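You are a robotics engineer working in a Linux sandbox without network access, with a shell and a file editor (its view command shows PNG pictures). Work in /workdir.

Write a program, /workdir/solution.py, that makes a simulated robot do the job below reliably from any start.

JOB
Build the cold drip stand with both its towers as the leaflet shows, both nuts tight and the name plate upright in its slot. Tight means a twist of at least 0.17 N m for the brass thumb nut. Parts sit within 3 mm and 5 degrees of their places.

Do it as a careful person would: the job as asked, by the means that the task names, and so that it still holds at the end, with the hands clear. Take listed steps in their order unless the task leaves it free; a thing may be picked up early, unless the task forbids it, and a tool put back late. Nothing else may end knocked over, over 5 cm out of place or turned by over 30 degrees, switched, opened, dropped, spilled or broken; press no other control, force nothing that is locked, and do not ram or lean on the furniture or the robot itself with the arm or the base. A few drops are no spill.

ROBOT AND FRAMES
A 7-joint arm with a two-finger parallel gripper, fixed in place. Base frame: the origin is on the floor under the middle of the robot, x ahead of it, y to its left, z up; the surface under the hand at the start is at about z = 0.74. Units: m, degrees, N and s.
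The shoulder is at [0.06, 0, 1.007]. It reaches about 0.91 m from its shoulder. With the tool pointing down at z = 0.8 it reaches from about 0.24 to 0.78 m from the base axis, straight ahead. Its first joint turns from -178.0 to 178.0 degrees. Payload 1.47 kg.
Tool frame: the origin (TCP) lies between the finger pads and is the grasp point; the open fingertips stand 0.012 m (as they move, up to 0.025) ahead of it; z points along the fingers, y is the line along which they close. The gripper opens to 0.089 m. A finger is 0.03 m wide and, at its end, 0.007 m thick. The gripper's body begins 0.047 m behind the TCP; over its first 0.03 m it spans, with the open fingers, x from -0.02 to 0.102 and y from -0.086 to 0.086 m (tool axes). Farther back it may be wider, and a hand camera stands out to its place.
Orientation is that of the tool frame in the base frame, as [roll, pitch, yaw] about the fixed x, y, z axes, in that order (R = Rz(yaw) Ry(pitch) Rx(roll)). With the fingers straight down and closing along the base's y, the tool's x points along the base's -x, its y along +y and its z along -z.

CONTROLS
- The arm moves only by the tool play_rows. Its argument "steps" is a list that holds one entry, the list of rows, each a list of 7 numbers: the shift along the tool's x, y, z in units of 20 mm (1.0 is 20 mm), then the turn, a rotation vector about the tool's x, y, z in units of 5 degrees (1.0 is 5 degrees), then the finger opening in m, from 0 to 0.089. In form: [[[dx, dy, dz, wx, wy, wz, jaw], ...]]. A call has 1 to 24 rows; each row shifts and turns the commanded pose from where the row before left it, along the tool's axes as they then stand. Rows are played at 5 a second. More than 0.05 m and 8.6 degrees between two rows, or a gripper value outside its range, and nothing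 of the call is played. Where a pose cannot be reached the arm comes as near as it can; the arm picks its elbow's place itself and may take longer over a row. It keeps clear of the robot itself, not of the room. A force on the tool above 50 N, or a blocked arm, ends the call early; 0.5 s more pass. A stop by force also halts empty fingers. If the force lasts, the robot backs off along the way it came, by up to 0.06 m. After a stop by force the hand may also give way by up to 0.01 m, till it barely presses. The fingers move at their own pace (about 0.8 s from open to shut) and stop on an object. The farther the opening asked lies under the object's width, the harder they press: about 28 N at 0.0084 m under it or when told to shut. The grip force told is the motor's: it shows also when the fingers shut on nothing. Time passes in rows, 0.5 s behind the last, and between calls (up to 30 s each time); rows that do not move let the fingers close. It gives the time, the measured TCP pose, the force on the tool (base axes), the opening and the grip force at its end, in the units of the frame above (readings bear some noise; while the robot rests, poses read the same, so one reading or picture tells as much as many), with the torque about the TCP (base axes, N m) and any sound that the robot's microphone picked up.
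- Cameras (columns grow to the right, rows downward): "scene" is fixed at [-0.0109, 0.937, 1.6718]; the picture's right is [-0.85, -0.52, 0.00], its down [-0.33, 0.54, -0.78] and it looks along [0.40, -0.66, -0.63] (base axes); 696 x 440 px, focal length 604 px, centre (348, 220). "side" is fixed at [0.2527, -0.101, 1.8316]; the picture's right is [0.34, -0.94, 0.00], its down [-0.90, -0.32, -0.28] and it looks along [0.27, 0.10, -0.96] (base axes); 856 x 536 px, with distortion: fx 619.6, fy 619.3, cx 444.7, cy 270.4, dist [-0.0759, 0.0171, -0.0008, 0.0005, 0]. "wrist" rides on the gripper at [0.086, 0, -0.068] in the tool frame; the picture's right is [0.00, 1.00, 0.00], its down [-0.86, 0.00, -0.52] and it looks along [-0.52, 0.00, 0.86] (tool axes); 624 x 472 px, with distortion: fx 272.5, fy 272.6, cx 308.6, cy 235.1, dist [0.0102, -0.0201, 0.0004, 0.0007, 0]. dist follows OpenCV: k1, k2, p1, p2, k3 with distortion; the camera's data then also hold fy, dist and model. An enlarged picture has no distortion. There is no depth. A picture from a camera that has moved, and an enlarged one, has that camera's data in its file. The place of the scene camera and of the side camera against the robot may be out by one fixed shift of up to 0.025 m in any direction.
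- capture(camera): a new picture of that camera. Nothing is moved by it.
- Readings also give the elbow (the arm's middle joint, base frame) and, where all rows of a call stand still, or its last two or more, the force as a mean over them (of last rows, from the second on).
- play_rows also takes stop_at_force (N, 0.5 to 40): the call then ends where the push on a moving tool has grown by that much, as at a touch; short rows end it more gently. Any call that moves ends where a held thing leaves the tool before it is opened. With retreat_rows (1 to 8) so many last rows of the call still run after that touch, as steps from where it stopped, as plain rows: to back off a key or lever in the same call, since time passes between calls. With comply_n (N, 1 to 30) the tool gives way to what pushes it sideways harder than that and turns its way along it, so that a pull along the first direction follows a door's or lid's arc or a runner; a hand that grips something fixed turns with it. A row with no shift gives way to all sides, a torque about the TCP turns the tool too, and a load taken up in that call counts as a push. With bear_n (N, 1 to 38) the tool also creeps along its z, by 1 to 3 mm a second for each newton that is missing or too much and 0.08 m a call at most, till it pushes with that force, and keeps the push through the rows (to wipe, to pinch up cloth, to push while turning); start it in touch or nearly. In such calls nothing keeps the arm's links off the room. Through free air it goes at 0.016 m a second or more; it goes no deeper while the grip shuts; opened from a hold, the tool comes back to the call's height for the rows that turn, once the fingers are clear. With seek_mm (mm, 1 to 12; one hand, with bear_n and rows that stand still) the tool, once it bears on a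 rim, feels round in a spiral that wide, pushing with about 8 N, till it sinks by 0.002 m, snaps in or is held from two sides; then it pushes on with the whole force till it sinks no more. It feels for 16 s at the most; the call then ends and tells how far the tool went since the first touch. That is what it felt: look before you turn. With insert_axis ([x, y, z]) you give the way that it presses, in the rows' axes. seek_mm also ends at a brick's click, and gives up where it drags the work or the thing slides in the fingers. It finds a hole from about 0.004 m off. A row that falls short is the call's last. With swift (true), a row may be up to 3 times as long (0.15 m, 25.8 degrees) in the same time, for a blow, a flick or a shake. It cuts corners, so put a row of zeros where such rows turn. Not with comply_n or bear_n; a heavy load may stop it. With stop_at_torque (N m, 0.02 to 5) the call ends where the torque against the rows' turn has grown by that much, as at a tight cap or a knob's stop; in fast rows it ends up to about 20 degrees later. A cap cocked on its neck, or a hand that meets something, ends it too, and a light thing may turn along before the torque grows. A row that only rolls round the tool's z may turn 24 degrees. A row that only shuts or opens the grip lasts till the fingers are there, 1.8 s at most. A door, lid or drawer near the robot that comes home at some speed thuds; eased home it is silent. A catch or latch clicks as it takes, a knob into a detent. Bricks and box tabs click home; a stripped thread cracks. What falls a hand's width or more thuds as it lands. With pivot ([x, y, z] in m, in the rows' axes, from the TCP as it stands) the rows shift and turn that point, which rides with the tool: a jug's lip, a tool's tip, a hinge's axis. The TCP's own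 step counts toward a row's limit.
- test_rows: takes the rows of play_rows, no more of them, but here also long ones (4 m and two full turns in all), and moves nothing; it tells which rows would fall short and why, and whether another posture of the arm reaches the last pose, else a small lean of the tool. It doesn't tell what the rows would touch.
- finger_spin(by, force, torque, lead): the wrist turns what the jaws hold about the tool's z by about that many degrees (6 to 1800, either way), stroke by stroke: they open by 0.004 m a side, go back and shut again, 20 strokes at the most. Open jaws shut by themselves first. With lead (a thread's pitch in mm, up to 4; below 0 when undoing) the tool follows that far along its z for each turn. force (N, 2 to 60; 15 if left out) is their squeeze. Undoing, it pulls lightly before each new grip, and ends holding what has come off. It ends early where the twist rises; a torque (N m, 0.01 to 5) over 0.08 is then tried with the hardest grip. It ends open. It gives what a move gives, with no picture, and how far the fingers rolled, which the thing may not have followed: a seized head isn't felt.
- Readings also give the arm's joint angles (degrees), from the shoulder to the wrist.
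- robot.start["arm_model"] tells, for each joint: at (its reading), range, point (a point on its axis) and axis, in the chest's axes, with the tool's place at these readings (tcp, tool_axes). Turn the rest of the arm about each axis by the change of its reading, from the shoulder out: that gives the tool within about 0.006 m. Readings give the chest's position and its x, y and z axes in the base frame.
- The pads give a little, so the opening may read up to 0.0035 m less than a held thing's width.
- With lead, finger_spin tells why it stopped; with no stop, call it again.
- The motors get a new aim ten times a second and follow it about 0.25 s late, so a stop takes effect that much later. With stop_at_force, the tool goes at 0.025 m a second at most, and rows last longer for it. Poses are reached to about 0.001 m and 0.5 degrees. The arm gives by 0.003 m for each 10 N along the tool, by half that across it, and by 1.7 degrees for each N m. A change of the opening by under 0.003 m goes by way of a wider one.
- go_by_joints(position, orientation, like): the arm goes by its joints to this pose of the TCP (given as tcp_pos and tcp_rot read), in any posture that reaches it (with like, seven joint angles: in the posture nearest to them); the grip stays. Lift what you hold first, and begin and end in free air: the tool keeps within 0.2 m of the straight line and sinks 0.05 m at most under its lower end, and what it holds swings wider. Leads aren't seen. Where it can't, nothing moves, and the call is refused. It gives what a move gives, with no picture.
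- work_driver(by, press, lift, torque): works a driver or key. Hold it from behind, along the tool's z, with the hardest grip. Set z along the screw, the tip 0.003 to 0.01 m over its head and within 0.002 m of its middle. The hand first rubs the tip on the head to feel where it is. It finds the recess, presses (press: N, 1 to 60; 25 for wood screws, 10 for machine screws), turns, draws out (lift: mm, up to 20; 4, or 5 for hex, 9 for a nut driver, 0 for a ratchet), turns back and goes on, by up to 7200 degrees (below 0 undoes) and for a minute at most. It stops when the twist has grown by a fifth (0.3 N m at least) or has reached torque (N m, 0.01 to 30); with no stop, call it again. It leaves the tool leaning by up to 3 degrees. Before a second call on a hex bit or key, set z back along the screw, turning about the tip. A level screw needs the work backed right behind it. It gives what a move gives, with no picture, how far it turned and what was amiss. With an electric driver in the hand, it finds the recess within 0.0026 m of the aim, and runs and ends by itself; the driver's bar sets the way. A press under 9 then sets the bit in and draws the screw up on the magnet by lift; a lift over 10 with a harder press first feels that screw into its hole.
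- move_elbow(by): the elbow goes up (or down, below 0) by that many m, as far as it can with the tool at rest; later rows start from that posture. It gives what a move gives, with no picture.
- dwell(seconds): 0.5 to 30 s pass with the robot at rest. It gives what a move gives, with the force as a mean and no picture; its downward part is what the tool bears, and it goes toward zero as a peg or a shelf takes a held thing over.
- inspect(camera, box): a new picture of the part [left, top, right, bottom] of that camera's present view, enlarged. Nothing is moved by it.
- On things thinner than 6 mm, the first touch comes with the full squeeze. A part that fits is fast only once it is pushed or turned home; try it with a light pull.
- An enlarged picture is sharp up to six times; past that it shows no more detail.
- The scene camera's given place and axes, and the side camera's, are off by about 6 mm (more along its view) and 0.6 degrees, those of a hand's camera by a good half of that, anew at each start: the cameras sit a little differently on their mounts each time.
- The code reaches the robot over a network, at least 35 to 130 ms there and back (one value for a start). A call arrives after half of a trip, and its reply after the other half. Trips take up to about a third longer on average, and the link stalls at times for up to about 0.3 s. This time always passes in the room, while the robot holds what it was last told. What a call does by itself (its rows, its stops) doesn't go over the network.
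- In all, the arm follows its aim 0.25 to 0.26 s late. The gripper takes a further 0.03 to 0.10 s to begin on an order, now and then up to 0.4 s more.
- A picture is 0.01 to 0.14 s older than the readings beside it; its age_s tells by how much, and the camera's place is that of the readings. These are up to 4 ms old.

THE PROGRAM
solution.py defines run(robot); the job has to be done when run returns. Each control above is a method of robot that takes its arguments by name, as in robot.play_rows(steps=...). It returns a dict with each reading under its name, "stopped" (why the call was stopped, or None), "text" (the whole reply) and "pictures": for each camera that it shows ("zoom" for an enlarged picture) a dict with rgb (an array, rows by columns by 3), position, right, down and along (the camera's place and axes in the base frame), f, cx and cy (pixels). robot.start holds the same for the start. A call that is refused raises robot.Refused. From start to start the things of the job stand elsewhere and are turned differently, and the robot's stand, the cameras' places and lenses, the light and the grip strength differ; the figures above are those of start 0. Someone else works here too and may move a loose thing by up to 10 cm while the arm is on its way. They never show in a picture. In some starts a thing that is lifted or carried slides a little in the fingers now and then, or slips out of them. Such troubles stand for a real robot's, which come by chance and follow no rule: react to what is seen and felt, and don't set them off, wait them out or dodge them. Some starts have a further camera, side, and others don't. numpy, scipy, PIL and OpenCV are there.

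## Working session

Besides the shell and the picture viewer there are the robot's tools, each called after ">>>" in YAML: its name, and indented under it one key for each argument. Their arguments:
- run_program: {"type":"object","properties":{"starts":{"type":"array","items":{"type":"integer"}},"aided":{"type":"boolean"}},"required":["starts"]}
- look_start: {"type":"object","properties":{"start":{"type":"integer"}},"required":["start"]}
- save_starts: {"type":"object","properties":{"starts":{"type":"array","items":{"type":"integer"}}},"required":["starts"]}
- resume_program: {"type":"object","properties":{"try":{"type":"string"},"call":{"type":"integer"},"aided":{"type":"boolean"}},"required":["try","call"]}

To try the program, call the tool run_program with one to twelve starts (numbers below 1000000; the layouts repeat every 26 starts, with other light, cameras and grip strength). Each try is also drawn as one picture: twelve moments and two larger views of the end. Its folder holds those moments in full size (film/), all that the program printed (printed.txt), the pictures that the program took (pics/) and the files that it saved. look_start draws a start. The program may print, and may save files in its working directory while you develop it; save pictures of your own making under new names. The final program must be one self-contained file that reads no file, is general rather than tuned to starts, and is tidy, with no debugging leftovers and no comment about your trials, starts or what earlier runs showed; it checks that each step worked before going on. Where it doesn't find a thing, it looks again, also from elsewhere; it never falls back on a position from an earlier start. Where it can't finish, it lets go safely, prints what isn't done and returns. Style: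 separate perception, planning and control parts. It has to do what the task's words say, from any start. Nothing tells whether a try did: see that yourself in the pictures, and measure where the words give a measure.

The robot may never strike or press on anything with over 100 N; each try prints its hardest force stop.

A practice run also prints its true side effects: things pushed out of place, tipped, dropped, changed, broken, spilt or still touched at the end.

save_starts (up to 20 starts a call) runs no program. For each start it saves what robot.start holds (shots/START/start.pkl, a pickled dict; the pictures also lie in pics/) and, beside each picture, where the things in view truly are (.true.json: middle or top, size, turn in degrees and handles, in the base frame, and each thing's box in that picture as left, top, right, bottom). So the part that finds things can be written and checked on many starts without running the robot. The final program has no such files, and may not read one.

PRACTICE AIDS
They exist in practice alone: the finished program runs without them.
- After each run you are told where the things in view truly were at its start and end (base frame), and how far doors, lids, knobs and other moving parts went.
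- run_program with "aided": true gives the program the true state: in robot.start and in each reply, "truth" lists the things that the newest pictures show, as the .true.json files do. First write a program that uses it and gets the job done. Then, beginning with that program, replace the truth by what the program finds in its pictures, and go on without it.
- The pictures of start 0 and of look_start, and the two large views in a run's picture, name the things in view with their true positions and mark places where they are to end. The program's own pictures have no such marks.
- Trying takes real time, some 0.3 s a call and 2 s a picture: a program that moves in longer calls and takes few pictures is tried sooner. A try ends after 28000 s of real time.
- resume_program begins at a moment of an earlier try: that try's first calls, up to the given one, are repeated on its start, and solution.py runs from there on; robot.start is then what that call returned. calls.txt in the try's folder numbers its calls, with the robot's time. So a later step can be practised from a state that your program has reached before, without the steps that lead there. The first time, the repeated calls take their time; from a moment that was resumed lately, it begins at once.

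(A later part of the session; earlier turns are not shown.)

```bash
cd /workdir && cat src/b_perception.py
```

```text
# ======================================================================================
# Perception
# ======================================================================================

MAP_STEP = 0.00125
FAINT_EDGE = 0.02       # a slope of the log colour, per pixel, that counts as half an edge
LEAST_SHOWN = 0.3       # the share of an outline that has to be in view for a full score


def log_colours(rgb):
    return np.log(rgb.astype(np.float32) + 12)


def greenness(colours):
    return colours[..., 1] - (colours[..., 0] + colours[..., 2]) / 2


def sample(image, pixels):
    flat = pixels.reshape(-1, 2).astype(np.float32)
    grid = np.resize(flat, (len(flat) // 1024 + 1, 1024, 2))
    values = cv2.remap(image, grid, None, cv2.INTER_LINEAR, borderMode=cv2.BORDER_CONSTANT)
    return values.reshape(-1, *image.shape[2:])[:len(flat)].reshape(pixels.shape[:-1] + image.shape[2:])


def edge_field(colours):
    """Per pixel a vector at twice the angle of the colour's slope, 0 to 1 long with its strength."""
    dx, dy = cv2.Sobel(colours, -1, 1, 0, scale=1 / 8), cv2.Sobel(colours, -1, 0, 1, scale=1 / 8)
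    xx, yy, xy = (np.einsum("ijk,ijk->ij", a, b) for a, b in ((dx, dx), (dy, dy), (dx, dy)))
    return np.dstack([xx - yy, 2 * xy]) / (xx + yy + FAINT_EDGE ** 2)[..., None]


@dataclass
class Mount:
    """How the hand camera differs from its data: shift, turn (radians) and focal length (share)."""
    error: np.ndarray = field(default_factory=lambda: np.zeros(7))


class View:
    """An undistorted picture of the hand camera."""

    def __init__(self, picture, tool, opening, mount):
        self.tool, self.mount = tool, mount
        self.axes = np.stack([picture["right"], picture["down"], picture["along"]], 1)
        self.focal, self.centre = picture["f"], np.array([picture["cx"], picture["cy"]]) - 0.5
        self.colours = cv2.GaussianBlur(log_colours(picture["rgb"]), (0, 0), 0.7)
        self.edges = edge_field(self.colours)
        self.free = np.ones(self.colours.shape[:2], np.float32)
        self.free[:3] = self.free[-3:] = self.free[:, :3] = self.free[:, -3:] = 0
        for box in finger_boxes(opening):
            for points in np.split(corners([box]), 2):
                self.hide(carried(tool, points))
        green = (greenness(self.colours) > 0.07) & (self.free > 0)
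        self.table_colour = np.median(self.colours[green if green.any() else ~green], 0)

    def camera(self):
        error = self.mount.error
        position = self.tool[:3, 3] + self.axes @ (CAMERA_AT @ CAMERA_AXES + error[:3])
        return position, self.axes @ Rotation.from_rotvec(error[3:6]).as_matrix(), self.focal * (1 + error[6])

    def project(self, points):
        position, axes, focal = self.camera()
        local = (points - position) @ axes
        return local[..., :2] / np.maximum(local[..., 2:], 1e-3) * focal + self.centre

    def trace(self, outline, pose, shifts=0.0):
        """Points, pixels, normals in the picture, and visibility of an outline at a pose."""
        edge = outline(carried(np.linalg.inv(pose), self.camera()[0]))
        points = carried(pose, edge[:, 0])
        along = self.project(points + 1e-4 * edge[:, 1] @ pose[:3, :3].T) - self.project(points)
        normals = along[:, ::-1] * (1, -1) / (np.linalg.norm(along, axis=1, keepdims=True) + 1e-9)
        pixels = self.project(points + shifts)
        return edge[:, 0], pixels, normals, sample(self.free, pixels) > 0.99

    def hide(self, points):
        """Leaves out of the picture what the hull of the points covers."""
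        pixels = np.clip(self.project(points), -20000, 20000).round().astype(np.int32)
        cv2.fillConvexPoly(self.free, cv2.convexHull(pixels), 0)

    def without(self, parts):
        view = copy(self)
        view.free = self.free.copy()
        for part in parts:
            view.hide(part.points)
        view.free = cv2.erode(view.free, np.ones((5, 5)))
        return view

    def hide_leaflet(self, leaflet):
        position, axes, focal = self.camera()
        rows, columns = self.free.shape
        pixels = lattice(np.arange(rows), np.arange(columns))[:, ::-1]
        rays = np.c_[(pixels - self.centre) / focal, np.ones(len(pixels))] @ axes.T @ leaflet[:3, :3]
        origin = carried(np.linalg.inv(leaflet), position)
        for slope in (np.array([0, *LEAFLET_TOP]), np.array([0, LEAFLET_DEPTH, 0])):
            normal, length = np.cross((1, 0, 0), slope), np.linalg.norm(slope)
            distance = -(origin @ normal) / (rays @ normal + 1e-12)
            hits = origin + distance[:, None] * rays
            covered = ((distance > 0) & (np.abs(hits[:, 0]) < LEAFLET_HALF_WIDTH + 0.006)
                       & (np.abs(hits @ slope / length - length / 2) < length / 2 + 0.006))
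            self.free[covered.reshape(rows, columns)] = 0


def find_table(picture):
    """The table's frame and size, from the green area in a fixed camera's picture."""
    points = lattice(spaced(-0.5, 1.4, 0.005), spaced(-1.25, 1.25, 0.005), [TABLE_Z])
    local = (points - picture["position"]) @ np.stack([picture["right"], picture["down"], picture["along"]], 1)
    pixels = local[:, :2] / np.maximum(local[:, 2:], 1e-3) * picture["f"] + (picture["cx"], picture["cy"])
    green = greenness(sample(log_colours(picture["rgb"]), pixels)).reshape(381, -1) > 0.075
    labels, _ = ndimage.label(ndimage.binary_opening(green, np.ones((3, 3))))
    largest = labels.ravel() == 1 + np.bincount(labels.ravel(), minlength=2)[1:].argmax()
    centre, size, yaw = cv2.minAreaRect(points[largest, :2].astype(np.float32))
    yaw += 90 * (size[0] < size[1])
    return facing_robot(frame((*centre, TABLE_Z), yaw)), (max(size), min(size))


def facing_robot(pose):
    """The pose, turned by half a turn if its y points toward the robot."""
    return pose if pose[:2, 1] @ (pose[:2, 3] - SHOULDER[:2]) > 0 else pose @ frame(yaw=180)


class TableMap:
    """The views of an area of the table, redrawn from straight above at any height."""

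    def __init__(self, views, origin, size):
        self.views, self.origin = views, origin
        self.xs, self.ys = (np.arange(-extent / 2, extent / 2, MAP_STEP) for extent in size)

    def layers(self, height):
        points = carried(self.origin, lattice(self.xs, self.ys, [height])).astype(np.float32)
        for view in self.views:
            pixels = view.project(points).astype(np.float32).reshape(len(self.xs), -1, 2)
            colours, free = (cv2.remap(image, pixels, None, cv2.INTER_LINEAR) for image in (view.colours, view.free))
            yield view, colours, cv2.erode(free, np.ones((3, 3))) > 0.99

    def edges(self, height):
        total, count = 0, 0.5
        for _, colours, free in self.layers(height):
            total, count = total + edge_field(colours) * free[..., None], count + free
        return (-total[..., 0] + 1j * total[..., 1]) / count

    def matches(self, image, points, weights_at, yaws, count):
        """The best poses for weighted points on the image."""
        shape = [fft.next_fast_len(n + int(np.abs(points).max() / MAP_STEP) + 8) for n in image.shape]
        image = ndimage.gaussian_filter(image.astype(np.complex64), 0.6)
        spectrum = fft.fft2(image, shape)
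        best, best_yaw = np.full(image.shape, -np.inf), np.zeros(image.shape)
        for yaw in yaws:
            cells = np.round(carried(frame(yaw=yaw), points)[:, :2] / MAP_STEP).astype(int)
            kernel = np.zeros(shape, np.complex64)
            np.add.at(kernel, tuple(cells.T), weights_at(yaw))
            score = fft.ifft2(spectrum * fft.fft2(kernel).conj()).real[:image.shape[0], :image.shape[1]]
            best_yaw[score > best] = yaw
            best = np.maximum(best, score)
        peaks = np.argwhere((best == ndimage.maximum_filter(best, 11)) & (best > 1e-3))
        peaks = peaks[np.argsort(-best[tuple(peaks.T)])[:count]]
        return [self.origin @ frame((self.xs[i], self.ys[j], 0), best_yaw[i, j]) for i, j in peaks]

    def candidates(self, kind, count):
        points, tangents = kind.top[:, 0], kind.top[:, 1]
        doubled = -(tangents[:, 0] + 1j * tangents[:, 1]) ** 2 / len(points)
        step = np.degrees(2 * MAP_STEP / np.abs(points[:, 0]).mean())
        yaws = [0] if kind.is_round else np.arange(0, 180, step)
        return self.matches(self.edges(points[0, 2]), points,
                            lambda yaw: doubled * np.exp(2j * np.radians(yaw)), yaws, count)

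    def leaflet(self):
        """The leaflet's frame, in the middle of its lower edge: paper behind it, none before or beside."""
        paper, seen = 1.0, False
        for view, colours, free in self.layers(0.0):
            covered = greenness(colours) < 0.6 * greenness(view.table_colour)
            paper, seen = paper * (covered | ~free), seen | free
        points = lattice(spaced(-0.24, 0.24, 0.004) + 0.002, spaced(-0.03, 0.03, 0.004), [0])
        inside = (np.abs(points[:, 0]) < LEAFLET_HALF_WIDTH) & (points[:, 1] > 0)
        found = self.matches(paper * seen, points, lambda _: 2.0 * inside - 1, spaced(-30, 30, 1.5), 1)
        return found[0] if found else None


def agreement(views, outline, pose, shifts=np.zeros((1, 3))):
    """How well the pictures show an outline at a pose, up to 1, for each shift of the pose."""
    total, count, least = 0, 0, 1
    for view in views:
        points, pixels, normals, shown = view.trace(outline, pose, shifts[:, None])
        vectors = sample(view.edges, pixels)
        x, y = normals.T
        total += ((vectors[..., 0] * (x * x - y * y) + vectors[..., 1] * 2 * x * y) * shown).sum(1)
        count, least = count + shown.sum(1), max(least, LEAST_SHOWN * len(points))
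    return total / np.maximum(count, least)


def best_shift(views, outline, pose, search, step):
    """The score and the pose at which the outline agrees best, within a level search distance."""
    steps = spaced(-search, search, step)
    shifts = lattice(steps, steps, [0])
    scores = agreement(views, outline, pose, shifts)
    return scores.max(), shifted(pose, shifts[scores.argmax()])


def colour_of(views, points, pose):
    """Red, blue and light of the points against the table, as log ratios; None if they don't show."""
    found = []
    for view in views:
        pixels = view.project(carried(pose, points))
        shown = sample(view.free, pixels) > 0.99
        if shown.mean() > 0.3:
            found.append(sample(view.colours, pixels)[shown] - view.table_colour)
    if not found:
        return None
    red, green, blue = np.concatenate(found).T
    return np.median([red - green, blue - green, green], 1)


def colour_misfit(views, kind, pose):
    """How far the colours at a pose are from those of the kind; about 1 is usual for the right kind."""
    misfits = []
    for points, red, blue, light in kind.colours:
        seen = colour_of(views, points, pose)
        hue_spread = 0.03 + 0.2 * np.hypot(red, blue)
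        misfits.append(9.0 if seen is None else
                       np.linalg.norm((seen - (red, blue, light)) / (hue_spread, hue_spread, 0.3)))
    return np.mean(misfits)


def refine(views, outline, arrange, spread, reaches):
    """Fits the values that arrange turns into a pose, so that the outline lies on edges in the views.

    The values start at zero, and spread tells how far they are expected to stray from it.
    """
    def nearest_edges(view, pose, reach):
        points, pixels, normals, shown = view.trace(outline, pose)
        scale = view.focal / np.linalg.norm(pose[:3, 3] - view.camera()[0])
        offsets = spaced(-1, 1, 0.04) * max(2.0, reach * scale)
        line = pixels[:, None] + normals[:, None] * offsets[:, None]
        step = 0.6 * normals[:, None]
        slope = np.linalg.norm(sample(view.colours, line + step) - sample(view.colours, line - step), axis=2)
        strength = np.sqrt(slope) * (1 - 0.5 * (offsets / offsets[-1]) ** 2)
        peak = (slope >= np.roll(slope, 1, 1)) & (slope > np.roll(slope, -1, 1))
        peak[:, [0, -1]] = False
        pick = np.arange(len(points)), (strength * peak).argmax(1)
        keep = shown & peak[pick] & (slope[pick] > FAINT_EDGE)
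        return points[keep], line[pick][keep], normals[keep] / max(1.0, reach * scale / 4)

    values = np.zeros(len(spread))
    for reach in reaches:
        targets = [nearest_edges(view, arrange(values * spread), reach) for view in views]

        def misfit(trial):
            pose = arrange(trial * spread)
            errors = np.concatenate([((view.project(carried(pose, points)) - pixels) * normals).sum(1)
                                     for view, (points, pixels, normals) in zip(views, targets)])
            return np.r_[np.arcsinh(2 * errors) / 2, trial]

        values = least_squares(misfit, values, x_scale="jac", max_nfev=12).x
    return arrange(values * spread)


def settle(views, outline, kind, pose, search):
    """The best pose within the search distance of a pose, at the same height and tilt."""
    pose = best_shift(views, outline, pose, search, 0.0007)[1]
    turns = not kind.is_round or Part(kind, pose).has_fallen
    return refine(views, outline, lambda v: frame(pose[:3, 3] + (*v[:2], 0), v[2] * turns) @ shifted(pose, -pose[:3, 3]),
                  (0.003, 0.003, 3), (0.003, 0.002, 0.001, 0.0007) if turns else (0.001, 0.0007))


def fit_stand(views, scene, mount=None):
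    """The stand's pose, fitted to the views; a mount that is given is fitted with it."""
    before = None if mount is None else mount.error.copy()

    def arrange(values):
        if mount is not None:
            mount.error = before + values[3:]
        return scene.stand @ frame((*values[:2], 0), values[2])

    spread = (0.01, 0.01, 3) + (() if mount is None else (0.003, 0.003, 0.01, 0.006, 0.006, 0.006, 0.002))
    return refine([view.without(scene.built_parts()) for view in views], BASE.outline, arrange, spread,
                  (0.008, 0.006, 0.004, 0.003, 0.002, 0.0015, 0.001, 0.001))


def stand_shift(view, scene):
    view = view.without(scene.built_parts())
    pose = settle([view], BASE.outline, BASE, scene.stand, 0.004)
    print('    standcheck', ((np.linalg.inv(scene.stand) @ pose)[:2, 3] * 1000).round(1), 'yaw %.2f score %.2f %.2f' % (turn_between(scene.stand, pose)[2], agreement([view], BASE.outline, scene.stand)[0], agreement([view], BASE.outline, pose)[0]))  # DEV


def rated(views, kind, pose):
    """A rough pose improved a little, and how much it looks like a part of the kind, up to 1."""
    score, pose = best_shift(views, kind.outline, pose, 0.0015, 0.00075)
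    return score - 0.04 * max(0.0, colour_misfit(views, kind, pose) ** 2 - 1), pose


def find_stand(table_map, scene):
    """The stand's pose, with what is built on it, or None."""
    found = []
    for pose in table_map.candidates(BASE, 3):
        turned = pose @ frame((0, 2 * BASE_MIDDLE_Y, 0), 180)
        for stand in (pose, turned):
            views = [view.without(replace(scene, stand=stand).built_parts()) for view in table_map.views]
            found.append(rated(views, BASE, settle(views, BASE.outline, BASE, stand, 0.002)))
    print('    stand scores', [round(item[0], 2) for item in found])  # DEV
    score, pose = max(found, key=lambda item: item[0], default=(0, None))
    return pose if score > 0.4 else None


def find_parts(table_map, scene, wanted):
    """The upright loose parts on the table; wanted is a list of kinds, one for each part."""
    found = []
    for kind in set(wanted):
        for pose in table_map.candidates(kind, 24):
            if scene.base().gap_to(pose[:3, 3]) > 0.001:
                found.append((*rated(table_map.views, kind, pose), kind))
    parts = []
    for score, pose, kind in sorted(found, key=lambda item: -item[0]):
        room_left = all(part.gap_to(Part(kind, pose).points).min() > -0.004 for part in parts)
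        if score > 0.4 and room_left and sum(part.kind is kind for part in parts) < wanted.count(kind):
            parts.append(Part(kind, pose))
    return parts


def locate(view, part):
    """The exact pose of a part in a close view, or None if it isn't about where it was."""
    kind = part.kind
    pose = settle([view], kind.outline, kind, part.pose, 0.008)
    score, misfit = agreement([view], kind.outline, pose)[0], colour_misfit([view], kind, pose)
    print('    locate', kind.name, (pose[:2, 3] * 1000).round(1), 'shift %.1f score %.2f colour %.1f' % (apart(pose, part.pose) * 1000, score, misfit))  # DEV
    return pose if score > 0.35 and misfit < 4 else None


def hold_in(view, kind, hold):
    """The pose of a held part in the tool frame. It may have slid down and swung since it was gripped."""
    pivot = frame((0, 0, fingertip(kind.width) - kind.bite / 2))
    offsets = lattice(spaced(-0.0015, 0.0015, 0.0003), [0], spaced(-0.004, kind.bite, 0.0004))
    doubts = 0.08 * (offsets[:, 0] / 0.001) ** 2 + 0.05 * np.minimum(np.abs(offsets[:, 2]) / 0.001, 1)
    found = []
    for pitch in spaced(-15, 15, 2.5):
        swung = pivot @ frame(pitch=pitch) @ np.linalg.inv(pivot) @ hold
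        scores = agreement([view], kind.outline, view.tool @ swung, offsets @ view.tool[:3, :3].T)
        scores -= doubts + 0.15 * (pitch != 0)
        found.append((scores.max(), shifted(swung, offsets[scores.argmax()])))
    score, pose = max(found, key=lambda item: item[0])
    print('    hold %.2f' % score, ((pose - hold)[:3, 3] * 1000).round(1), 'pitch %.1f' % turn_between(hold, pose)[1])  # DEV
    return pose


def pose_near(view, kind, seat):
    """The pose of a part that sits within a few mm of its seat, or None if it isn't seen there."""
    level = settle([view], kind.outline, kind, seat, 0.004)
    pivot = frame((0, 0, kind.height))
    pose = refine([view], kind.outline, lambda v: level @ pivot @ frame(v[:3], 0, *v[3:]) @ np.linalg.inv(pivot),
                  (0.002, 0.002, 0.001, 1, 1), (0.0007, 0.0005))
    scores = [agreement([view], kind.outline, fit)[0] for fit in (level, pose)]
    print('    seat', kind.name, ((np.linalg.inv(seat) @ level)[:2, 3] * 1000).round(1), 'free', ((np.linalg.inv(seat) @ pose)[:3, 3] * 1000).round(1), 'tilt %.1f scores %.2f %.2f' % (tilt_of(pose), *scores))  # DEV
    if max(scores) < 0.4:
        return None
    return level if scores[0] > scores[1] - 0.15 else pose
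```

```bash
cd /workdir && cat src/c_planning.py
```

```text
# ======================================================================================
# Planning
# ======================================================================================

FINGER_PLAY = 0.016     # by how much the fingers open wider than a part to take it
RELEASE_PLAY = 0.012    # and to let it go
LOOK_AHEAD = 0.020      # from the hand's lowest point down to a part's top when it is looked at
GRASP_GAP, TRAVEL_GAP = 0.005, 0.020
NEAREST, FARTHEST = 0.084, UPPER_ARM + FOREARM - 0.010     # from the shoulder to the wrist
MOST_TWIST, MOST_ROLL = 160, 25
RIGHTING_LEAN, RIGHTING_TURN = -28, 95
LEAFLET_SURFACE = np.array([(x, *(share * np.array(LEAFLET_TOP)))
                            for x in spaced(-LEAFLET_HALF_WIDTH, LEAFLET_HALF_WIDTH, 0.012)
                            for share in spaced(0, 1, 0.04)])


class Polar(NamedTuple):
    """A pose of the tool as seen from the shoulder. The twist is its yaw against the bearing."""
    distance: float
    bearing: float
    twist: float = 0.0
    lean: float = 0.0
    roll: float = 0.0

    def at(self, z):
        x, y = carried(frame(SHOULDER, self.bearing), (self.distance, 0, 0))[:2]
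        return tool_pose((x, y, z), self.bearing + self.twist, self.lean, self.roll)


def polar(pose):
    x, y = pose[:2, 3] - SHOULDER[:2]
    bearing, yaw, lean, roll = np.degrees(np.arctan2(
        [y, pose[1, 0], pose[2, 0], -pose[2, 1]], [x, pose[0, 0], np.hypot(*pose[:2, 0]), -pose[2, 2]]))
    return Polar(np.hypot(x, y), bearing, wrapped(yaw - bearing), lean, roll)


def arm_joints(tool):
    """Flange, wrist and elbow for a pose of the tool, with the elbow straight up."""
    axis = tool[:3, 2]
    flange = tool[:3, 3] - WRIST_BACK * axis
    forearm = (flange - SHOULDER) * (1, 1, 0)
    for _ in range(3):
        aside = forearm - (forearm @ axis) * axis
        wrist = flange - WRIST_ASIDE * aside / np.linalg.norm(aside)
        span = wrist - SHOULDER
        level, length = np.hypot(*span[:2]), np.linalg.norm(span)
        outward = np.array([span[0], span[1], 0]) / level
        bend = np.arccos(np.clip((UPPER_ARM ** 2 + length ** 2 - FOREARM ** 2) / (2 * UPPER_ARM * length), -1, 1))
        rise = np.arctan2(span[2], level) + bend
        elbow = SHOULDER + UPPER_ARM * (np.cos(rise) * outward + np.sin(rise) * UP)
        slope = np.arctan2(wrist[2] - elbow[2], (wrist - elbow) @ outward) - FOREARM_KINK
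        forearm = np.cos(slope) * outward + np.sin(slope) * UP
    return flange, wrist, elbow


def in_reach(tool):
    span = arm_joints(tool)[1] - SHOULDER
    return np.linalg.norm(span) < FARTHEST and np.linalg.norm(span[:2]) > NEAREST


@dataclass
class Hand:
    """The fingers' opening and, if they hold one, the part's kind and its pose in the tool frame."""
    opening: float
    kind: Kind = None
    hold: np.ndarray = None

    def hang(self, tool):
        """How far the lowest point of hand and held part lies under the TCP."""
        points = corners(np.r_[finger_boxes(self.opening), PALM_BOXES])
        if self.kind is not None:
            points = np.r_[points, Part(self.kind, self.hold).points]
        return -(points @ tool[2, :3]).min()

    def above(self, tool, z):
        """The pose moved up or down until its lowest point is at a height."""
        return raised(tool, z + self.hang(tool) - tool[2, 3])


def box_gap(points, boxes):
    """The least distance of points in the tool frame from boxes or their mirrors."""
    points = np.abs(points) * (0, 1, 0) + points * (1, 0, 1)
    outside = np.maximum(np.maximum(boxes[:, 0] - points[:, None], points[:, None] - boxes[:, 1]), 0)
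    return np.sqrt(np.einsum("ijk,ijk->ij", outside, outside).min(initial=1))


class Room:
    """All that the arm has to keep clear of: the table, and points on what stands on it."""

    def __init__(self, scene):
        rods = np.concatenate([lattice([x], [y], spaced(0, ROD_TOP, 0.006)) for x, y in RODS])
        self.points = np.concatenate(
            [carried(scene.leaflet, LEAFLET_SURFACE), carried(scene.stand, rods), scene.base().points]
            + [part.points for part in scene.built_parts() + scene.loose]).astype(np.float32)

    def gap(self, tool, hand):
        """The least distance of hand, arm and held part from the room, less what each must keep extra."""
        local = (self.points - tool[:3, 3].astype(np.float32)) @ tool[:3, :3].astype(np.float32)
        local = local[(np.abs(local) < (0.18, 0.14, 0.22)).all(1)]
        gaps = [box_gap(local, finger_boxes(hand.opening)), box_gap(local, PALM_BOXES) - 0.004,
                carried(tool, corners(PALM_BOXES))[:, 2].min() - TABLE_Z]
        if hand.kind is not None:
            gaps.append(Part(hand.kind, hand.hold).gap_to(local).min(initial=1))
        flange, wrist, elbow = arm_joints(tool)
        neck = tool[:3, 3] - 0.17 * tool[:3, 2]
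        high = self.points[self.points[:, 2] > min(wrist[2], neck[2]) - 0.1]
        for start, end, radius in ((neck, flange, 0.050), (flange, wrist, 0.060), (wrist, elbow, 0.065)):
            share = np.clip((high - start) @ (end - start) / np.sum((end - start) ** 2), 0, 1)
            distances = np.linalg.norm(high - start - share[:, None] * (end - start), axis=1)
            gaps.append(distances.min(initial=start[2] - TABLE_Z) - radius)
        return min(gaps)

    def shaft_gap(self, tool, hand, height, least):
        """The least gap on the way straight down to a pose; the search ends once it is under least."""
        gap = np.inf
        for rise in spaced(0, height, 0.03):
            pose = raised(tool, rise)
            gap = min(gap, self.gap(pose, hand) if in_reach(pose) else -1)
            if gap < least:
                break
        return gap


@dataclass(eq=False)
class Grasp:
    """The pose of a part in the tool frame, and its width between the pads."""
    hold: np.ndarray
    width: float

    @property
    def opening(self):
        return min(WIDEST, self.width + FINGER_PLAY)

    def tool(self, part):
        return part.pose @ np.linalg.inv(self.hold)

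    def lookout(self, part):
        """The pose from which the part is looked at before it is gripped."""
        return Hand(self.opening).above(self.tool(part), part.top + LOOK_AHEAD)

    def taken(self, part, tool):
        """The hand once its fingers, at the measured pose, have centred the part and turned it into line."""
        x, _, z = (np.linalg.inv(tool) @ self.tool(part))[:3, 3]
        return Hand(self.width, part.kind, frame((x, 0, z), pitch=turn_between(tool, self.tool(part))[1]) @ self.hold)


def reach_down(point, yaw, lean, width):
    """The tool pose whose pads reach down to a point. With a lean, it lies toward their lower corner."""
    pose, tip = tool_pose((0, 0, 0), yaw, lean), fingertip(width)
    x, y, _ = carried(pose, (-PAD_HALF_WIDTH * np.clip(lean / 50, -1, 1), 0, tip))
    drop = tip * np.cos(np.radians(lean)) + PAD_HALF_WIDTH * abs(np.sin(np.radians(lean)))
    return shifted(pose, np.add(point, (-x, -y, drop)))


def top_grasp(kind, yaw, lean=0.0, width=None, bite=None):
    """A grasp of an upright part, with the yaw and the lean in the part's frame."""
    width, bite = width or kind.width, bite or kind.bite
    return Grasp(np.linalg.inv(reach_down((0, 0, kind.height - bite), yaw, lean, width)), width)


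def building_grasps(part):
    """Grasps with which a part can be put into its place."""
    if part.has_fallen:
        return []
    return [top_grasp(part.kind, yaw) for yaw in range(0, 360, 10 if part.kind.is_round else 180)]


def lying_grasps(part, turn, leans):
    """Grasps round the waist of a fallen part, with the camera turned from the side of its top."""
    kind, lowest = part.kind, part.points[:, 2].min()
    heading = np.degrees(np.arctan2(part.pose[1, 2], part.pose[0, 2]))
    grasps = []
    for lean, height in lattice(leans, np.linspace(*kind.waist, 3)):
        waist = carried(part.pose, (0, 0, height))
        bite = min(0.010, waist[2] - max(lowest, TABLE_Z) - 0.002)
        hold = np.linalg.inv(reach_down(waist - (0, 0, bite), heading + turn, lean, kind.size[0])) @ part.pose
        grasps += [Grasp(hold @ frame(yaw=spin), kind.size[0]) for spin in range(0, 360, 20 if kind.is_round else 360)]
    return grasps


def righting_grasps(part):
    """Grasps that bring a part a step nearer to its place."""
    return lying_grasps(part, 0, [RIGHTING_LEAN]) if part.has_fallen else building_grasps(part)


def moving_grasps(part):
    """Grasps that only serve to move a part on the table."""
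    kind = part.kind
    if part.has_fallen:
        return [grasp for turn in (0, 180) for grasp in lying_grasps(part, turn, [0, 15, -15, 30, 45])]
    if kind.is_round:
        ways = [(polar(part.pose).bearing - yaw_of(part.pose) + twist, kind.width) for twist in range(-150, 165, 15)]
    else:
        ways = [(0, kind.width), (180, kind.width), (90, kind.size[0]), (270, kind.size[0])]
    return [top_grasp(kind, yaw, lean, width, kind.deep_bite) for lean in (0, 10, -10, 20, -20, 30, -30, 38, 44, 50, 55)
            for yaw, width in ways if width < WIDEST - 0.012]


def best_grasp(scene, part, grasps, twist=0.0):
    """The grasp with most room, least lean and least turning of the wrist; None if none is clear."""
    room, best, least_cost = Room(scene.without(part)), None, np.inf
    for grasp in grasps:
        tool = grasp.tool(part)
        way = polar(tool)
        cost = abs(way.lean) / 15 + abs(way.roll) / 8 + abs(way.twist - twist) / 120
        if cost >= least_cost or abs(way.roll) > MOST_ROLL or abs(way.twist) > MOST_TWIST:
            continue
        if (Hand(grasp.opening).hang(tool) > tool[2, 3] - TABLE_Z
                or box_gap(Part(part.kind, grasp.hold).points, PALM_BOXES) < 0.003):
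            continue
        gap = room.shaft_gap(tool, Hand(grasp.opening), grasp.lookout(part)[2, 3] - tool[2, 3] + 0.02, GRASP_GAP)
        cost += 200 * max(0.0, 0.022 - gap)
        if gap >= GRASP_GAP and cost < least_cost:
            best, least_cost = grasp, cost
    return best


def scene_at_turn(scene, kind):
    """The scene as it will be when the last part of a kind is fetched."""
    earlier = LEAFLET_ORDER[:LEAFLET_ORDER.index(kind)]
    built = [(other, seat) for other in earlier for seat in other.seats]
    built += [(kind, seat) for seat in kind.seats if len(kind.seats) > 1]
    return replace(scene, built=built, loose=[part for part in scene.loose if part.kind not in earlier])


def will_be_shut_in(scene, part):
    """Whether the growing stand will stand in the way of picking the part up."""
    if scene.base().gap_to(part.middle) > 0.22 and polar(part.pose).distance < polar(scene.stand).distance:
        return False
    later = scene_at_turn(scene, part.kind)
    if best_grasp(later, part, building_grasps(part)):
        return False
    grasps = moving_grasps(part)
    now, then = (best_grasp(state, part, grasps) for state in (replace(later, built=scene.built), later))
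    return now is not None and then is not now


def free_spot(scene, part, hand, tilt):
    """The tool pose at which a part can be set down at a tilt so that it can be picked up in its turn."""
    others, kind = scene.without(part), part.kind
    half = np.array(scene.table_size) / 2
    spots = carried(scene.table, lattice(spaced(-half[0], half[0], 0.02), spaced(-half[1], half[1], 0.02), [0]))
    distances, radius = np.linalg.norm(spots[:, :2] - SHOULDER[:2], axis=1), kind.size[0] / 2
    space = np.min([other.gap_to(spots) for other in others.loose + [scene.base()]], 0) - radius
    nearest, farthest = (0.36, 0.62) if part.has_fallen else (0.28, 0.68)
    usable = scene.on_table(spots, radius + 0.04) & (distances > nearest) & (distances < farthest) & (space > 0.02)
    costs = np.linalg.norm(spots - part.middle, axis=1) + 6 * np.maximum(0, 0.055 - space)

    upright_lean = np.degrees(np.arctan2(hand.hold[0, 2], -hand.hold[2, 2]))
    twist = polar(part.pose @ np.linalg.inv(hand.hold)).twist
    twists = np.copysign(90, [twist, -twist]) if part.has_fallen else [twist]
    room, later = Room(others), scene_at_turn(others, kind)
    for spot in spots[usable][np.argsort(costs[usable])]:
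        for twist in twists:
            tool = tool_pose(spot, polar(frame(spot)).bearing + twist, upright_lean - np.copysign(tilt, upright_lean))
            tool = hand.above(shifted(tool, spot - Part(kind, tool @ hand.hold).middle), TABLE_Z)
            moved = Part(kind, tool @ hand.hold)
            if (room.shaft_gap(tool, hand, 0.09, 0.010) >= 0.010
                    and all(best_grasp(state, moved, righting_grasps(moved)) for state in (later, others))):
                return tool
    return None


@dataclass
class Move:
    """A part, its grasp, and the tool pose at which it is set down."""
    part: Part
    grasp: Grasp
    release: np.ndarray


def plan_move(scene, part):
    """How to stand a part up or to bring it where it can be gripped better; None if there is no way."""
    tilt = tilt_of(part.pose) if part.has_fallen else 0.0
    ways = [(righting_grasps(part), max(0.0, tilt - RIGHTING_TURN))] if part.has_fallen else []
    for grasps, tilt_after in ways + [(moving_grasps(part), tilt)]:
        grasp = best_grasp(scene, part, grasps)
        if grasp is not None:
            release = free_spot(scene, part, Hand(grasp.opening, part.kind, grasp.hold), tilt_after)
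            if release is not None:
                return Move(part, grasp, release)
    return None


def plan_access(scene, part):
    """The move of a part, or else of a neighbour without which it can be gripped; None if there is none."""
    neighbours = sorted(scene.without(part).loose, key=lambda other: apart(other.pose, part.pose))[:8]
    blockers = (other for other in neighbours if best_grasp(scene.without(other), part, moving_grasps(part)))
    return plan_move(scene, part) or next(filter(None, (plan_move(scene, other) for other in blockers)), None)


def placement(scene, seat, hand, twist):
    """The tool pose that brings the held part to its seat, with the fingers closing across the stand."""
    beside = [part for part in scene.built_parts() if apart(part.pose, seat) > 0.001] + scene.loose
    room = Room(replace(scene, built=[], loose=beside))

    def cost(tool):
        gap, way = room.gap(tool, Hand(hand.kind.width + RELEASE_PLAY)), polar(tool)
        return 400 * max(0.0, 0.012 - gap) + abs(way.twist - twist) / 120 + 9 * (abs(way.twist) > MOST_TWIST)

    tool = np.linalg.inv(hand.hold)
    return min((seat @ frame(yaw=turn - yaw_of(tool)) @ tool for turn in (0, 180)), key=cost)


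def travel_floor(scene, hand):
    """The height at which hand and held part pass over every loose part, wherever it is."""
    tallest = max([part.kind.height for part in scene.loose] + [CARAFE.height if hand.kind is None else 0])
    return TABLE_Z + tallest + TRAVEL_GAP


def route(room, start, goal, hand, floor):
    """Legs of poses from start to goal: up, round the shoulder over all that is in the way, and down.

    Between the first leg and the last, hand and part stay above the floor. Without a room, that is all.
    """
    first, last = polar(start), polar(goal)
    change = Polar(*np.abs(np.subtract(last, first)))
    level = np.hypot(change.distance, np.radians(change.bearing) * max(first.distance, last.distance))
    count = int(max(level / 0.025, (change.bearing + change.twist) / 8, (change.lean + change.roll) / 4)) + 2
    stations = [Polar(*values) for values in np.linspace(first, last, count)]
    needed = np.array([max(floor + hand.hang(station.at(0)), min(start[2, 3], goal[2, 3])) for station in stations])
    needed[0], needed[-1] = max(needed[0], start[2, 3]), max(needed[-1], goal[2, 3])

    @cache
    def pose_at(index, z):
        station = stations[index]
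        while station.distance > 0.4 and not in_reach(station.at(z)):
            station = station._replace(distance=station.distance - 0.004)
        return station.at(z)

    @cache
    def is_clear(index, z):
        return room is None or room.gap(pose_at(index, z), hand) >= TRAVEL_GAP

    for _ in range(60):
        heights = ndimage.maximum_filter1d(needed, 3)
        heights = np.minimum(np.maximum.accumulate(heights), np.maximum.accumulate(heights[::-1])[::-1])
        heights = (heights - 0.03 * np.abs(np.arange(count)[:, None] - np.arange(count))).max(1)
        low = np.array([not is_clear(index, z) for index, z in enumerate(heights)])
        if not low.any():
            poses = [pose_at(index, z) for index, z in enumerate(heights)]
            return [start, poses[0]], poses, [poses[-1], goal]
        needed[low] = heights[low] + 0.01
    return None


def survey_poses(scene, offset):
    """Poses from which the hand camera sees the whole table, shifted along it by the offset."""
    along = np.array([-1, -1 / 3, 1 / 3, 1]) * scene.table_size[0] / 3 + offset
    poses = []
    for spot in [(x, -0.18) for x in along] + [(x, 0.08) for x in along[::-1]]:
        distance, bearing = polar(scene.table @ frame((*spot, 0)))[:2]
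        reachable = np.clip(distance, 0.42, 0.76)
        lean = 15 + np.degrees(np.arctan2(distance - reachable, 0.43))
        poses.append(Polar(reachable, bearing, 0, lean).at(TABLE_Z + 0.43) @ frame(-CAMERA_AT))
    return poses


def stand_poses(scene):
    """Close views of the stand from three sides."""
    z = max([TABLE_Z + 0.20] + [part.top + 0.05 for part in scene.built_parts()])
    return [Polar(*polar(scene.stand)[:2], twist).at(z) for twist in (-90, 0, 90)]
```

```bash
cd /workdir && cat src/d_control.py src/e_job.py
```

```text
# ======================================================================================
# Control
# ======================================================================================

SURVEY_BOX, CLOSE_BOX, WIDE_BOX = [104, 0, 520, 314], [130, 125, 490, 397], [52, 40, 572, 433]
SQUEEZE = 0.012         # by how much the opening asked lies under a held part's width
NUT_PITCH_MM, NUT_TORQUE = 1.0, 0.22


class Mishap(Exception):
    """A step didn't work, but may if it is tried again."""


def line(start, goal, step=0.04, turn_step=8.0):
    """Evenly spaced poses after the start, up to the goal."""
    shift, turn = goal[:3, 3] - start[:3, 3], turn_between(start, goal)
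    count = int(max(np.linalg.norm(shift) / step, np.linalg.norm(turn) / turn_step)) + 1
    poses = [shifted(start, shift * (i + 1) / count) for i in range(count)]
    for i, pose in enumerate(poses):
        pose[:3, :3] = start[:3, :3] @ Rotation.from_rotvec(turn * (i + 1) / count, degrees=True).as_matrix()
    return poses


class Aim:
    """A Kalman filter for the robot's commanded pose: rows shift it, and readings scatter about it."""
    SCATTER = np.diag([0.001] * 3 + [0.004] * 3) ** 2

    def __init__(self, pose):
        self.pose, self.doubt = pose, 2 * self.SCATTER

    def follow(self, goal, measured):
        x, y, z = goal[:3, 3] - self.pose[:3, 3]
        lever = np.eye(6)
        lever[:3, 3:] = [[0, z, -y], [-z, 0, x], [y, -x, 0]]
        doubt = lever @ self.doubt @ lever.T + 0.02 * self.SCATTER
        gain = doubt @ np.linalg.inv(doubt + self.SCATTER)
        error = gain @ np.r_[measured[:3, 3] - goal[:3, 3],
                             Rotation.from_matrix(measured[:3, :3] @ goal[:3, :3].T).as_rotvec()]
        self.pose, self.doubt = shifted(goal, error[:3]), doubt - gain @ doubt
        self.pose[:3, :3] = Rotation.from_rotvec(error[3:]).as_matrix() @ goal[:3, :3]

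    def halt(self, measured):
        """Takes the measured position as the commanded one, as after a stop on a straight way."""
        self.pose = shifted(self.pose, measured[:3, 3] - self.pose[:3, 3])
        self.doubt[:3, :3] += self.SCATTER[:3, :3]


class Arm:
    def __init__(self, robot):
        self.robot, self.mount = robot, Mount()
        self.hand, self.jaw = Hand(WIDEST), WIDEST
        self.read(robot.start)
        self.aim = Aim(self.pose)

    def read(self, reply):
        self.reply, self.opening = reply, reply["gripper_width"]
        self.pose = frame(reply["tcp_pos"], *reply["tcp_rot"][::-1])

    def look(self, box):
        picture = self.robot.inspect(camera="wrist", box=box)["pictures"]["zoom"]
        dev_shot(self, picture)  # DEV
        return View(picture, self.pose, self.opening, self.mount)

    def play(self, poses, **options):
        """Moves through the poses, and tells whether the last was reached without a stop."""
        for first in range(0, len(poses), 24):
            batch = poses[first:first + 24]
            rows = [np.r_[(np.linalg.inv(a) @ b)[:3, 3] / 0.02, turn_between(a, b) / 5, self.jaw].tolist()
                    for a, b in zip([self.aim.pose] + batch, batch)]
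            self.read(self.robot.play_rows(steps=[rows], **options))
            dev_move(self, batch, options)  # DEV
            if (self.reply["stopped"] or np.linalg.norm(self.pose[:3, 3] - batch[-1][:3, 3]) > 0.008
                    or np.linalg.norm(turn_between(self.pose, batch[-1])) > 4):
                if "stop_at_force" in options:
                    self.aim.halt(self.pose)
                else:
                    self.aim = Aim(self.pose)
                return False
            if first + 24 < len(poses):
                self.aim.pose = batch[-1]
            else:
                self.aim.follow(batch[-1], self.pose)
        return True

    def travel(self, legs):
        """Moves along the legs, with a short rest after each so that no corner is cut."""
        poses = []
        for leg in legs:
            if len(leg) > 2 or not np.allclose(leg[0], leg[1], atol=0.001):
                poses += [pose for a, b in zip(leg, leg[1:]) for pose in line(a, b)] + [leg[-1]]
        arrived = self.play(poses or [legs[-1][-1]])
        self.check_hold()
        if not arrived:
            raise Mishap(f"the arm didn't get where it was going ({self.reply['stopped']})")

    def rise(self, height, step=0.015):
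        goal = raised(self.aim.pose, height)
        self.play(line(self.aim.pose, goal, step) + [goal])

    def trim(self, goal):
        """Goes to a goal nearby, and takes out what the reading shows of its level error."""
        for _ in range(4):
            self.play(line(self.aim.pose, goal, 0.008))
            if apart(self.pose, goal) < 0.0006:
                break
            self.aim.halt(self.pose)

    def feel_toward(self, goal, force):
        """Goes straight to the goal, and tells whether something was touched before it."""
        return not self.play(line(self.aim.pose, goal, 0.005), stop_at_force=force)

    def seek(self):
        """Bears down on a rim and feels round until the held part sinks."""
        self.play([self.aim.pose] * 3, bear_n=8, seek_mm=4)
        self.aim = Aim(self.pose)

    def elbow_has_strayed(self):
        return abs(self.reply["joint angles"][2]) > 30

    def straighten_elbow(self):
        joints, way = self.reply["joint angles"], polar(self.pose)
        with suppress(self.robot.Refused):
            self.read(self.robot.go_by_joints(position=self.reply["tcp_pos"], orientation=self.reply["tcp_rot"],
                                              like=[way.bearing, joints[1], 0, joints[3], 0, joints[5], -way.twist]))
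            print('    straighten', joints, self.reply['joint angles'], self.reply['t'])  # DEV
            self.aim = Aim(self.pose)

    def set_jaw(self, opening):
        self.jaw = float(np.clip(opening, 0, WIDEST))
        self.play([self.aim.pose])

    def grip(self, width):
        """Shuts the fingers, and tells whether they hold something of that width."""
        self.set_jaw(width - SQUEEZE)
        return -0.004 < self.opening - width < 0.003

    def release(self, opening):
        self.hand = Hand(min(opening, WIDEST))
        self.set_jaw(opening)

    def held(self):
        return Part(self.hand.kind, self.pose @ self.hand.hold)

    def check_hold(self):
        if self.hand.kind is not None and self.opening < self.jaw + 0.003:
            name, self.hand = self.hand.kind.name, Hand(self.jaw)
            raise Mishap(f"the {name} slipped out of the fingers")

    def spin_nut(self):
        """Runs the held nut down its thread until the twist rises. The fingers end open."""
        self.hand = Hand(NUT.width + RELEASE_PLAY)
        self.jaw = self.hand.opening
        for _ in range(4):
            self.read(self.robot.finger_spin(by=1800, force=15, torque=NUT_TORQUE, lead=NUT_PITCH_MM))
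            print('    spin', self.reply['fingers rolled'], self.reply['tcp_pos'], self.reply['tcp_rot'], self.reply['stopped'], self.reply['t'])  # DEV
            if self.reply["stopped"]:
                break
        self.aim = Aim(self.pose)

    def twist_nut(self):
        """Turns the gripped nut in small steps until it is tight, and gives the twist that it took."""
        twists = []
        for _ in range(40):
            self.play([self.aim.pose @ frame(yaw=1.5)])
            twists.append(self.reply["moment"][2])
            if len(twists) >= 3 and np.mean(twists[-3:]) >= NUT_TORQUE:
                break
        print('    twists', twists)  # DEV
        return np.convolve(twists, np.ones(3) / 3, "valid").max()


# ======================================================================================
# The job
# ======================================================================================

SURVEY_OFFSETS = (0.0, 0.10, -0.10)
TOWER_KINDS = (GLASS, BASKET, DISC, VALVE, TANK, LID)
HOVER = 0.022           # from a held part's foot down to what it goes into, while it is looked at
SEATED = 0.0025         # how far over its seat a part may come to rest
TIGHT = 0.17
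MISHAPS_PER_STEP = 6


class Job:
    def __init__(self, robot):
        self.arm = Arm(robot)
        self.scene = Scene(*find_table(robot.start["pictures"]["scene"]))
        self.off_centre = {}    # for each tower, how far its topmost part sits from its axis

    # ---- Moving

    def go_to(self, goal, floor=None):
        arm = self.arm
        if arm.hand.kind is None and arm.elbow_has_strayed():
            way = polar(arm.pose)
            self.follow_route(Polar(np.clip(way.distance, 0.4, 0.5), way.bearing, way.twist).at(TABLE_Z + 0.40), floor)
            arm.straighten_elbow()
        self.follow_route(goal, floor)

    def follow_route(self, goal, floor):
        scene, arm = self.scene, self.arm
        if scene.stand is None:
            legs = route(None, arm.aim.pose, goal, arm.hand, TABLE_Z + 0.32)
        else:
            legs = route(Room(scene), arm.aim.pose, goal, arm.hand, floor or travel_floor(scene, arm.hand))
        if legs is None:
            raise Mishap("there is no clear way for the arm")
        arm.travel(legs)

    # ---- Looking round

    def views_from(self, poses, box):
        self.arm.release(WIDEST)
        views = []
        for pose in poses:
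            self.go_to(pose, TABLE_Z + 0.17)
            views.append(self.arm.look(box))
        return views

    def map_of(self, views):
        for view in views:
            view.hide_leaflet(self.scene.leaflet)
        return TableMap(views, self.scene.table, self.scene.table_size)

    def measure_stand(self, survey):
        """Finds the stand's exact pose from close by, and while it is bare calibrates the camera on it."""
        scene = self.scene
        views = survey + self.views_from(stand_poses(scene), SURVEY_BOX)
        scene.stand = fit_stand(views, scene, None if scene.built else self.arm.mount)
        print('stand', scene.stand[:2, 3] * 1000, yaw_of(scene.stand), 'mount', self.arm.mount.error * 1000)  # DEV

    def take_stock(self):
        """Finds leaflet, stand and loose parts, with further rounds of views while anything is missing."""
        scene, views, stand = self.scene, [], None
        for offset in SURVEY_OFFSETS:
            views += self.views_from(survey_poses(scene, offset), SURVEY_BOX)
            if scene.leaflet is None:
                scene.leaflet = TableMap(views, scene.table, scene.table_size).leaflet()
            if stand is None:
                stand = None if scene.leaflet is None else find_stand(self.map_of(views), scene)
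                if stand is None:
                    continue
                scene.stand = stand
                scene.stand = fit_stand(views, scene, None if scene.built else self.arm.mount)
                self.measure_stand(views)
            wanted = [kind for kind, _ in scene.left_to_do()]
            scene.loose = find_parts(self.map_of(views), scene, wanted)
            print('stock', len(scene.loose), 'of', len(wanted), [(p.kind.name, (p.pose[:2, 3] * 1000).round().tolist()) for p in scene.loose])  # DEV
            if len(scene.loose) == len(wanted):
                return
            break  # DEV
        if stand is None:
            raise Mishap("the stand's base wasn't found")

    # ---- Picking and setting down

    def pick(self, part, grasp):
        """Looks at a part from close by, grips it and lifts it."""
        arm, name = self.arm, part.kind.name
        arm.jaw = arm.hand.opening = grasp.opening
        self.go_to(grasp.lookout(part))
        pose = locate(arm.look(CLOSE_BOX), part)
        if pose is None:
            raise Mishap(f"the {name} isn't where it was")
        part.pose = pose
        tool = grasp.tool(part)
        arm.play(line(arm.aim.pose, raised(grasp.lookout(part), 0.006 - LOOK_AHEAD), 0.01))
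        if arm.feel_toward(tool, 6) and arm.pose[2, 3] > tool[2, 3] + 0.002:
            raise Mishap(f"the fingers met something beside the {name}")
        if not arm.grip(grasp.width):
            raise Mishap(f"the fingers didn't get hold of the {name}")
        self.scene.loose.remove(part)
        arm.hand = grasp.taken(part, arm.pose)
        arm.rise(grasp.lookout(part)[2, 3] - tool[2, 3])
        arm.check_hold()

    def set_down(self, release):
        """Lowers the held part onto the table by touch and lets it go."""
        arm = self.arm
        self.go_to(raised(release, 0.025))
        arm.feel_toward(raised(release, -0.004), 4)
        arm.check_hold()
        part = arm.held()
        part.pose = part.pose if part.has_fallen else standing(part.pose)
        arm.release(arm.hand.opening + FINGER_PLAY)
        self.scene.loose.append(part)
        arm.rise(arm.hand.above(arm.pose, part.top + LOOK_AHEAD)[2, 3] - arm.pose[2, 3])

    def make(self, move):
        print('  move', move.part.kind.name, (move.part.pose[:3, 3] * 1000).round(), 'tilt %.0f' % tilt_of(move.part.pose), np.array(polar(move.grasp.tool(move.part))), '->', np.array(polar(move.release)))  # DEV
        self.pick(move.part, move.grasp)
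        self.set_down(move.release)

    def clear_the_way(self):
        """Moves the parts that the growing stand would shut in."""
        for part in list(self.scene.loose):
            move = plan_move(self.scene, part) if will_be_shut_in(self.scene, part) else None
            if move is not None:
                self.make(move)

    def fetch(self, kind, seat):
        """Picks a part of the kind from above, after standing it up or moving it or a neighbour if need be."""
        scene = self.scene
        for _ in range(6):
            parts = sorted((part for part in scene.loose if part.kind is kind), key=lambda part: apart(part.pose, seat))
            if not parts:
                raise Mishap(f"no {kind.name} was found")
            for part in parts:
                grasp = best_grasp(scene, part, building_grasps(part), polar(self.arm.pose).twist)
                if grasp is not None:
                    return self.pick(part, grasp)
            move = next(filter(None, (plan_access(scene, part) for part in parts)), None)
            if move is None:
                break
            self.make(move)
        raise Mishap(f"the {kind.name} can't be reached")

    def empty_hand(self):
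        """Sets a held part down on a free spot, or takes the empty fingers off what they touch."""
        arm = self.arm
        if arm.hand.kind is not None:
            part = arm.held()
            release = free_spot(self.scene, part, arm.hand, 0.0)
            if release is None:
                raise Mishap(f"there is no free spot for the {part.kind.name}")
            self.set_down(release)
        else:
            arm.release(arm.opening + RELEASE_PLAY)
            arm.rise(0.05, 0.005)

    # ---- Building

    def insert(self, seat):
        """Lowers the held part by touch until it sits, a nut on its thread and a disc over its ledge."""
        arm, kind = self.arm, self.arm.hand.kind
        rest = raised(self.scene.seat_pose(kind, seat), kind.let_go)
        if kind in TOWER_KINDS[1:]:
            rest = shifted(rest, self.off_centre.get(seat, np.zeros(3)))
        entry = kind.entry - kind.seat - kind.let_go
        for _ in range(3):
            self.go_to(raised(placement(self.scene, rest, arm.hand, polar(arm.pose).twist), entry + HOVER))
            arm.hand.hold = hold_in(arm.look(CLOSE_BOX), kind, arm.hand.hold)
            arm.trim(raised(placement(self.scene, rest, arm.hand, polar(arm.pose).twist), entry + 0.003))
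            short = self.lower(rest)
            if SEATED < short < entry + SEATED:
                arm.seek()
                short = self.lower(rest)
            if short < SEATED and (kind is DISC or arm.reply["stopped"]):
                return
            arm.rise(entry + HOVER - short, 0.003)
        raise Mishap(f"the {kind.name} doesn't go into its place")

    def lower(self, rest):
        """Lowers the held part as long as it gives way, and tells how far it stays over the rest pose."""
        arm, kind = self.arm, self.arm.hand.kind
        beyond, force = {DISC: (0.0, 3), COLUMN: (0.005, 10)}.get(kind, (0.005, 5))
        short = arm.held().pose[2, 3] - rest[2, 3]
        while True:
            arm.feel_toward(raised(arm.aim.pose, -short - beyond), force)
            arm.check_hold()
            before, short = short, arm.held().pose[2, 3] - rest[2, 3]
            print('    short %.1f' % (short * 1000), ((arm.held().pose - rest)[:2, 3] * 1000).round(1))  # DEV
            if short < SEATED or before - short < 0.007:
                return short

    def tighten(self, seat):
        arm, nut = self.arm, Part(NUT, self.scene.seat_pose(NUT, seat))
        if DEV_SKIP: return arm.release(NUT.width + RELEASE_PLAY)  # DEV
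        arm.spin_nut()
        tool = top_grasp(NUT, polar(nut.pose).bearing + 30 - yaw_of(nut.pose)).tool(nut)
        for _ in range(3):
            arm.play(line(arm.aim.pose, raised(tool, 0.003), 0.01))
            arm.feel_toward(tool, 6)
            taken = arm.twist_nut() if arm.grip(NUT.width) else 0.0
            arm.release(NUT.width + RELEASE_PLAY)
            if taken > TIGHT + 0.02:
                return
        raise Mishap("the thumb nut doesn't get tight")

    def press_disc(self, seat):
        """Presses the disc flat onto its ledge with the shut fingers, and checks its height."""
        arm, disc = self.arm, Part(DISC, self.scene.seat_pose(DISC, seat))
        arm.rise(0.015)
        arm.set_jaw(0)
        tool = arm.hand.above(arm.aim.pose, disc.top)
        for force in (4, 8):
            arm.feel_toward(raised(tool, -0.004), force)
            print('    disc %.1f' % ((arm.pose - tool)[2, 3] * 1000))  # DEV
            if abs(arm.pose[2, 3] - tool[2, 3]) < SEATED:
                return
        raise Mishap("the spreader disc doesn't lie flat")

    def check_seat(self, kind, seat):
        """Looks at a part that was just put in its place, and at the stand."""
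        arm, scene = self.arm, self.scene
        arm.rise(arm.hand.above(arm.pose, Part(kind, scene.seat_pose(kind, seat)).top + LOOK_AHEAD)[2, 3] - arm.pose[2, 3])
        close, wide = arm.look(CLOSE_BOX), arm.look(WIDE_BOX)
        stand_shift(wide, replace(scene, built=scene.built + [(kind, seat)]))  # DEV
        pose = scene.seat_pose(kind, seat)
        found = pose_near(close, kind, pose)
        if found is not None and kind in TOWER_KINDS and kind is not DISC:
            self.off_centre[seat] = (found - pose)[:3, 3] * (1, 1, 0)

    def install(self, kind, seat):
        self.fetch(kind, self.scene.seat_pose(kind, seat))
        self.insert(seat)
        if kind is NUT:
            self.tighten(seat)
        else:
            self.arm.release(kind.width + RELEASE_PLAY)
        if kind is DISC:
            self.press_disc(seat)
        self.check_seat(kind, seat)
        self.scene.built.append((kind, seat))

    def build(self):
        """Works through the leaflet, and after each mishap takes stock anew."""
        scene, mishaps = self.scene, Counter()
        while scene.left_to_do():
            try:
                if mishaps:
                    self.empty_hand()
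                self.take_stock()
                self.clear_the_way()
                while scene.left_to_do():
                    self.install(*scene.left_to_do()[0])
            except Mishap as mishap:
                step = scene.left_to_do()[0]
                mishaps[step] += 1
                if mishaps[step] == MISHAPS_PER_STEP:
                    raise
                print(f"Looking again: {mishap}.")
                dev_mishap(self, step, mishap)  # DEV

    def withdraw(self):
        self.empty_hand()
        self.go_to(Polar(0.33, polar(self.scene.table).bearing).at(TABLE_Z + 0.38))


def run(robot):
    job = Job(robot)
    for stage in (job.build, job.withdraw):
        try:
            stage()
        except (Mishap, robot.Refused) as reason:
            print(f"Stopped: {reason}.")
    left = job.scene.left_to_do()
    print("Not done: " + ", ".join(kind.name for kind, _ in left) if left else "The stand is built.")
    print('\n' * 1000)  # DEV
```

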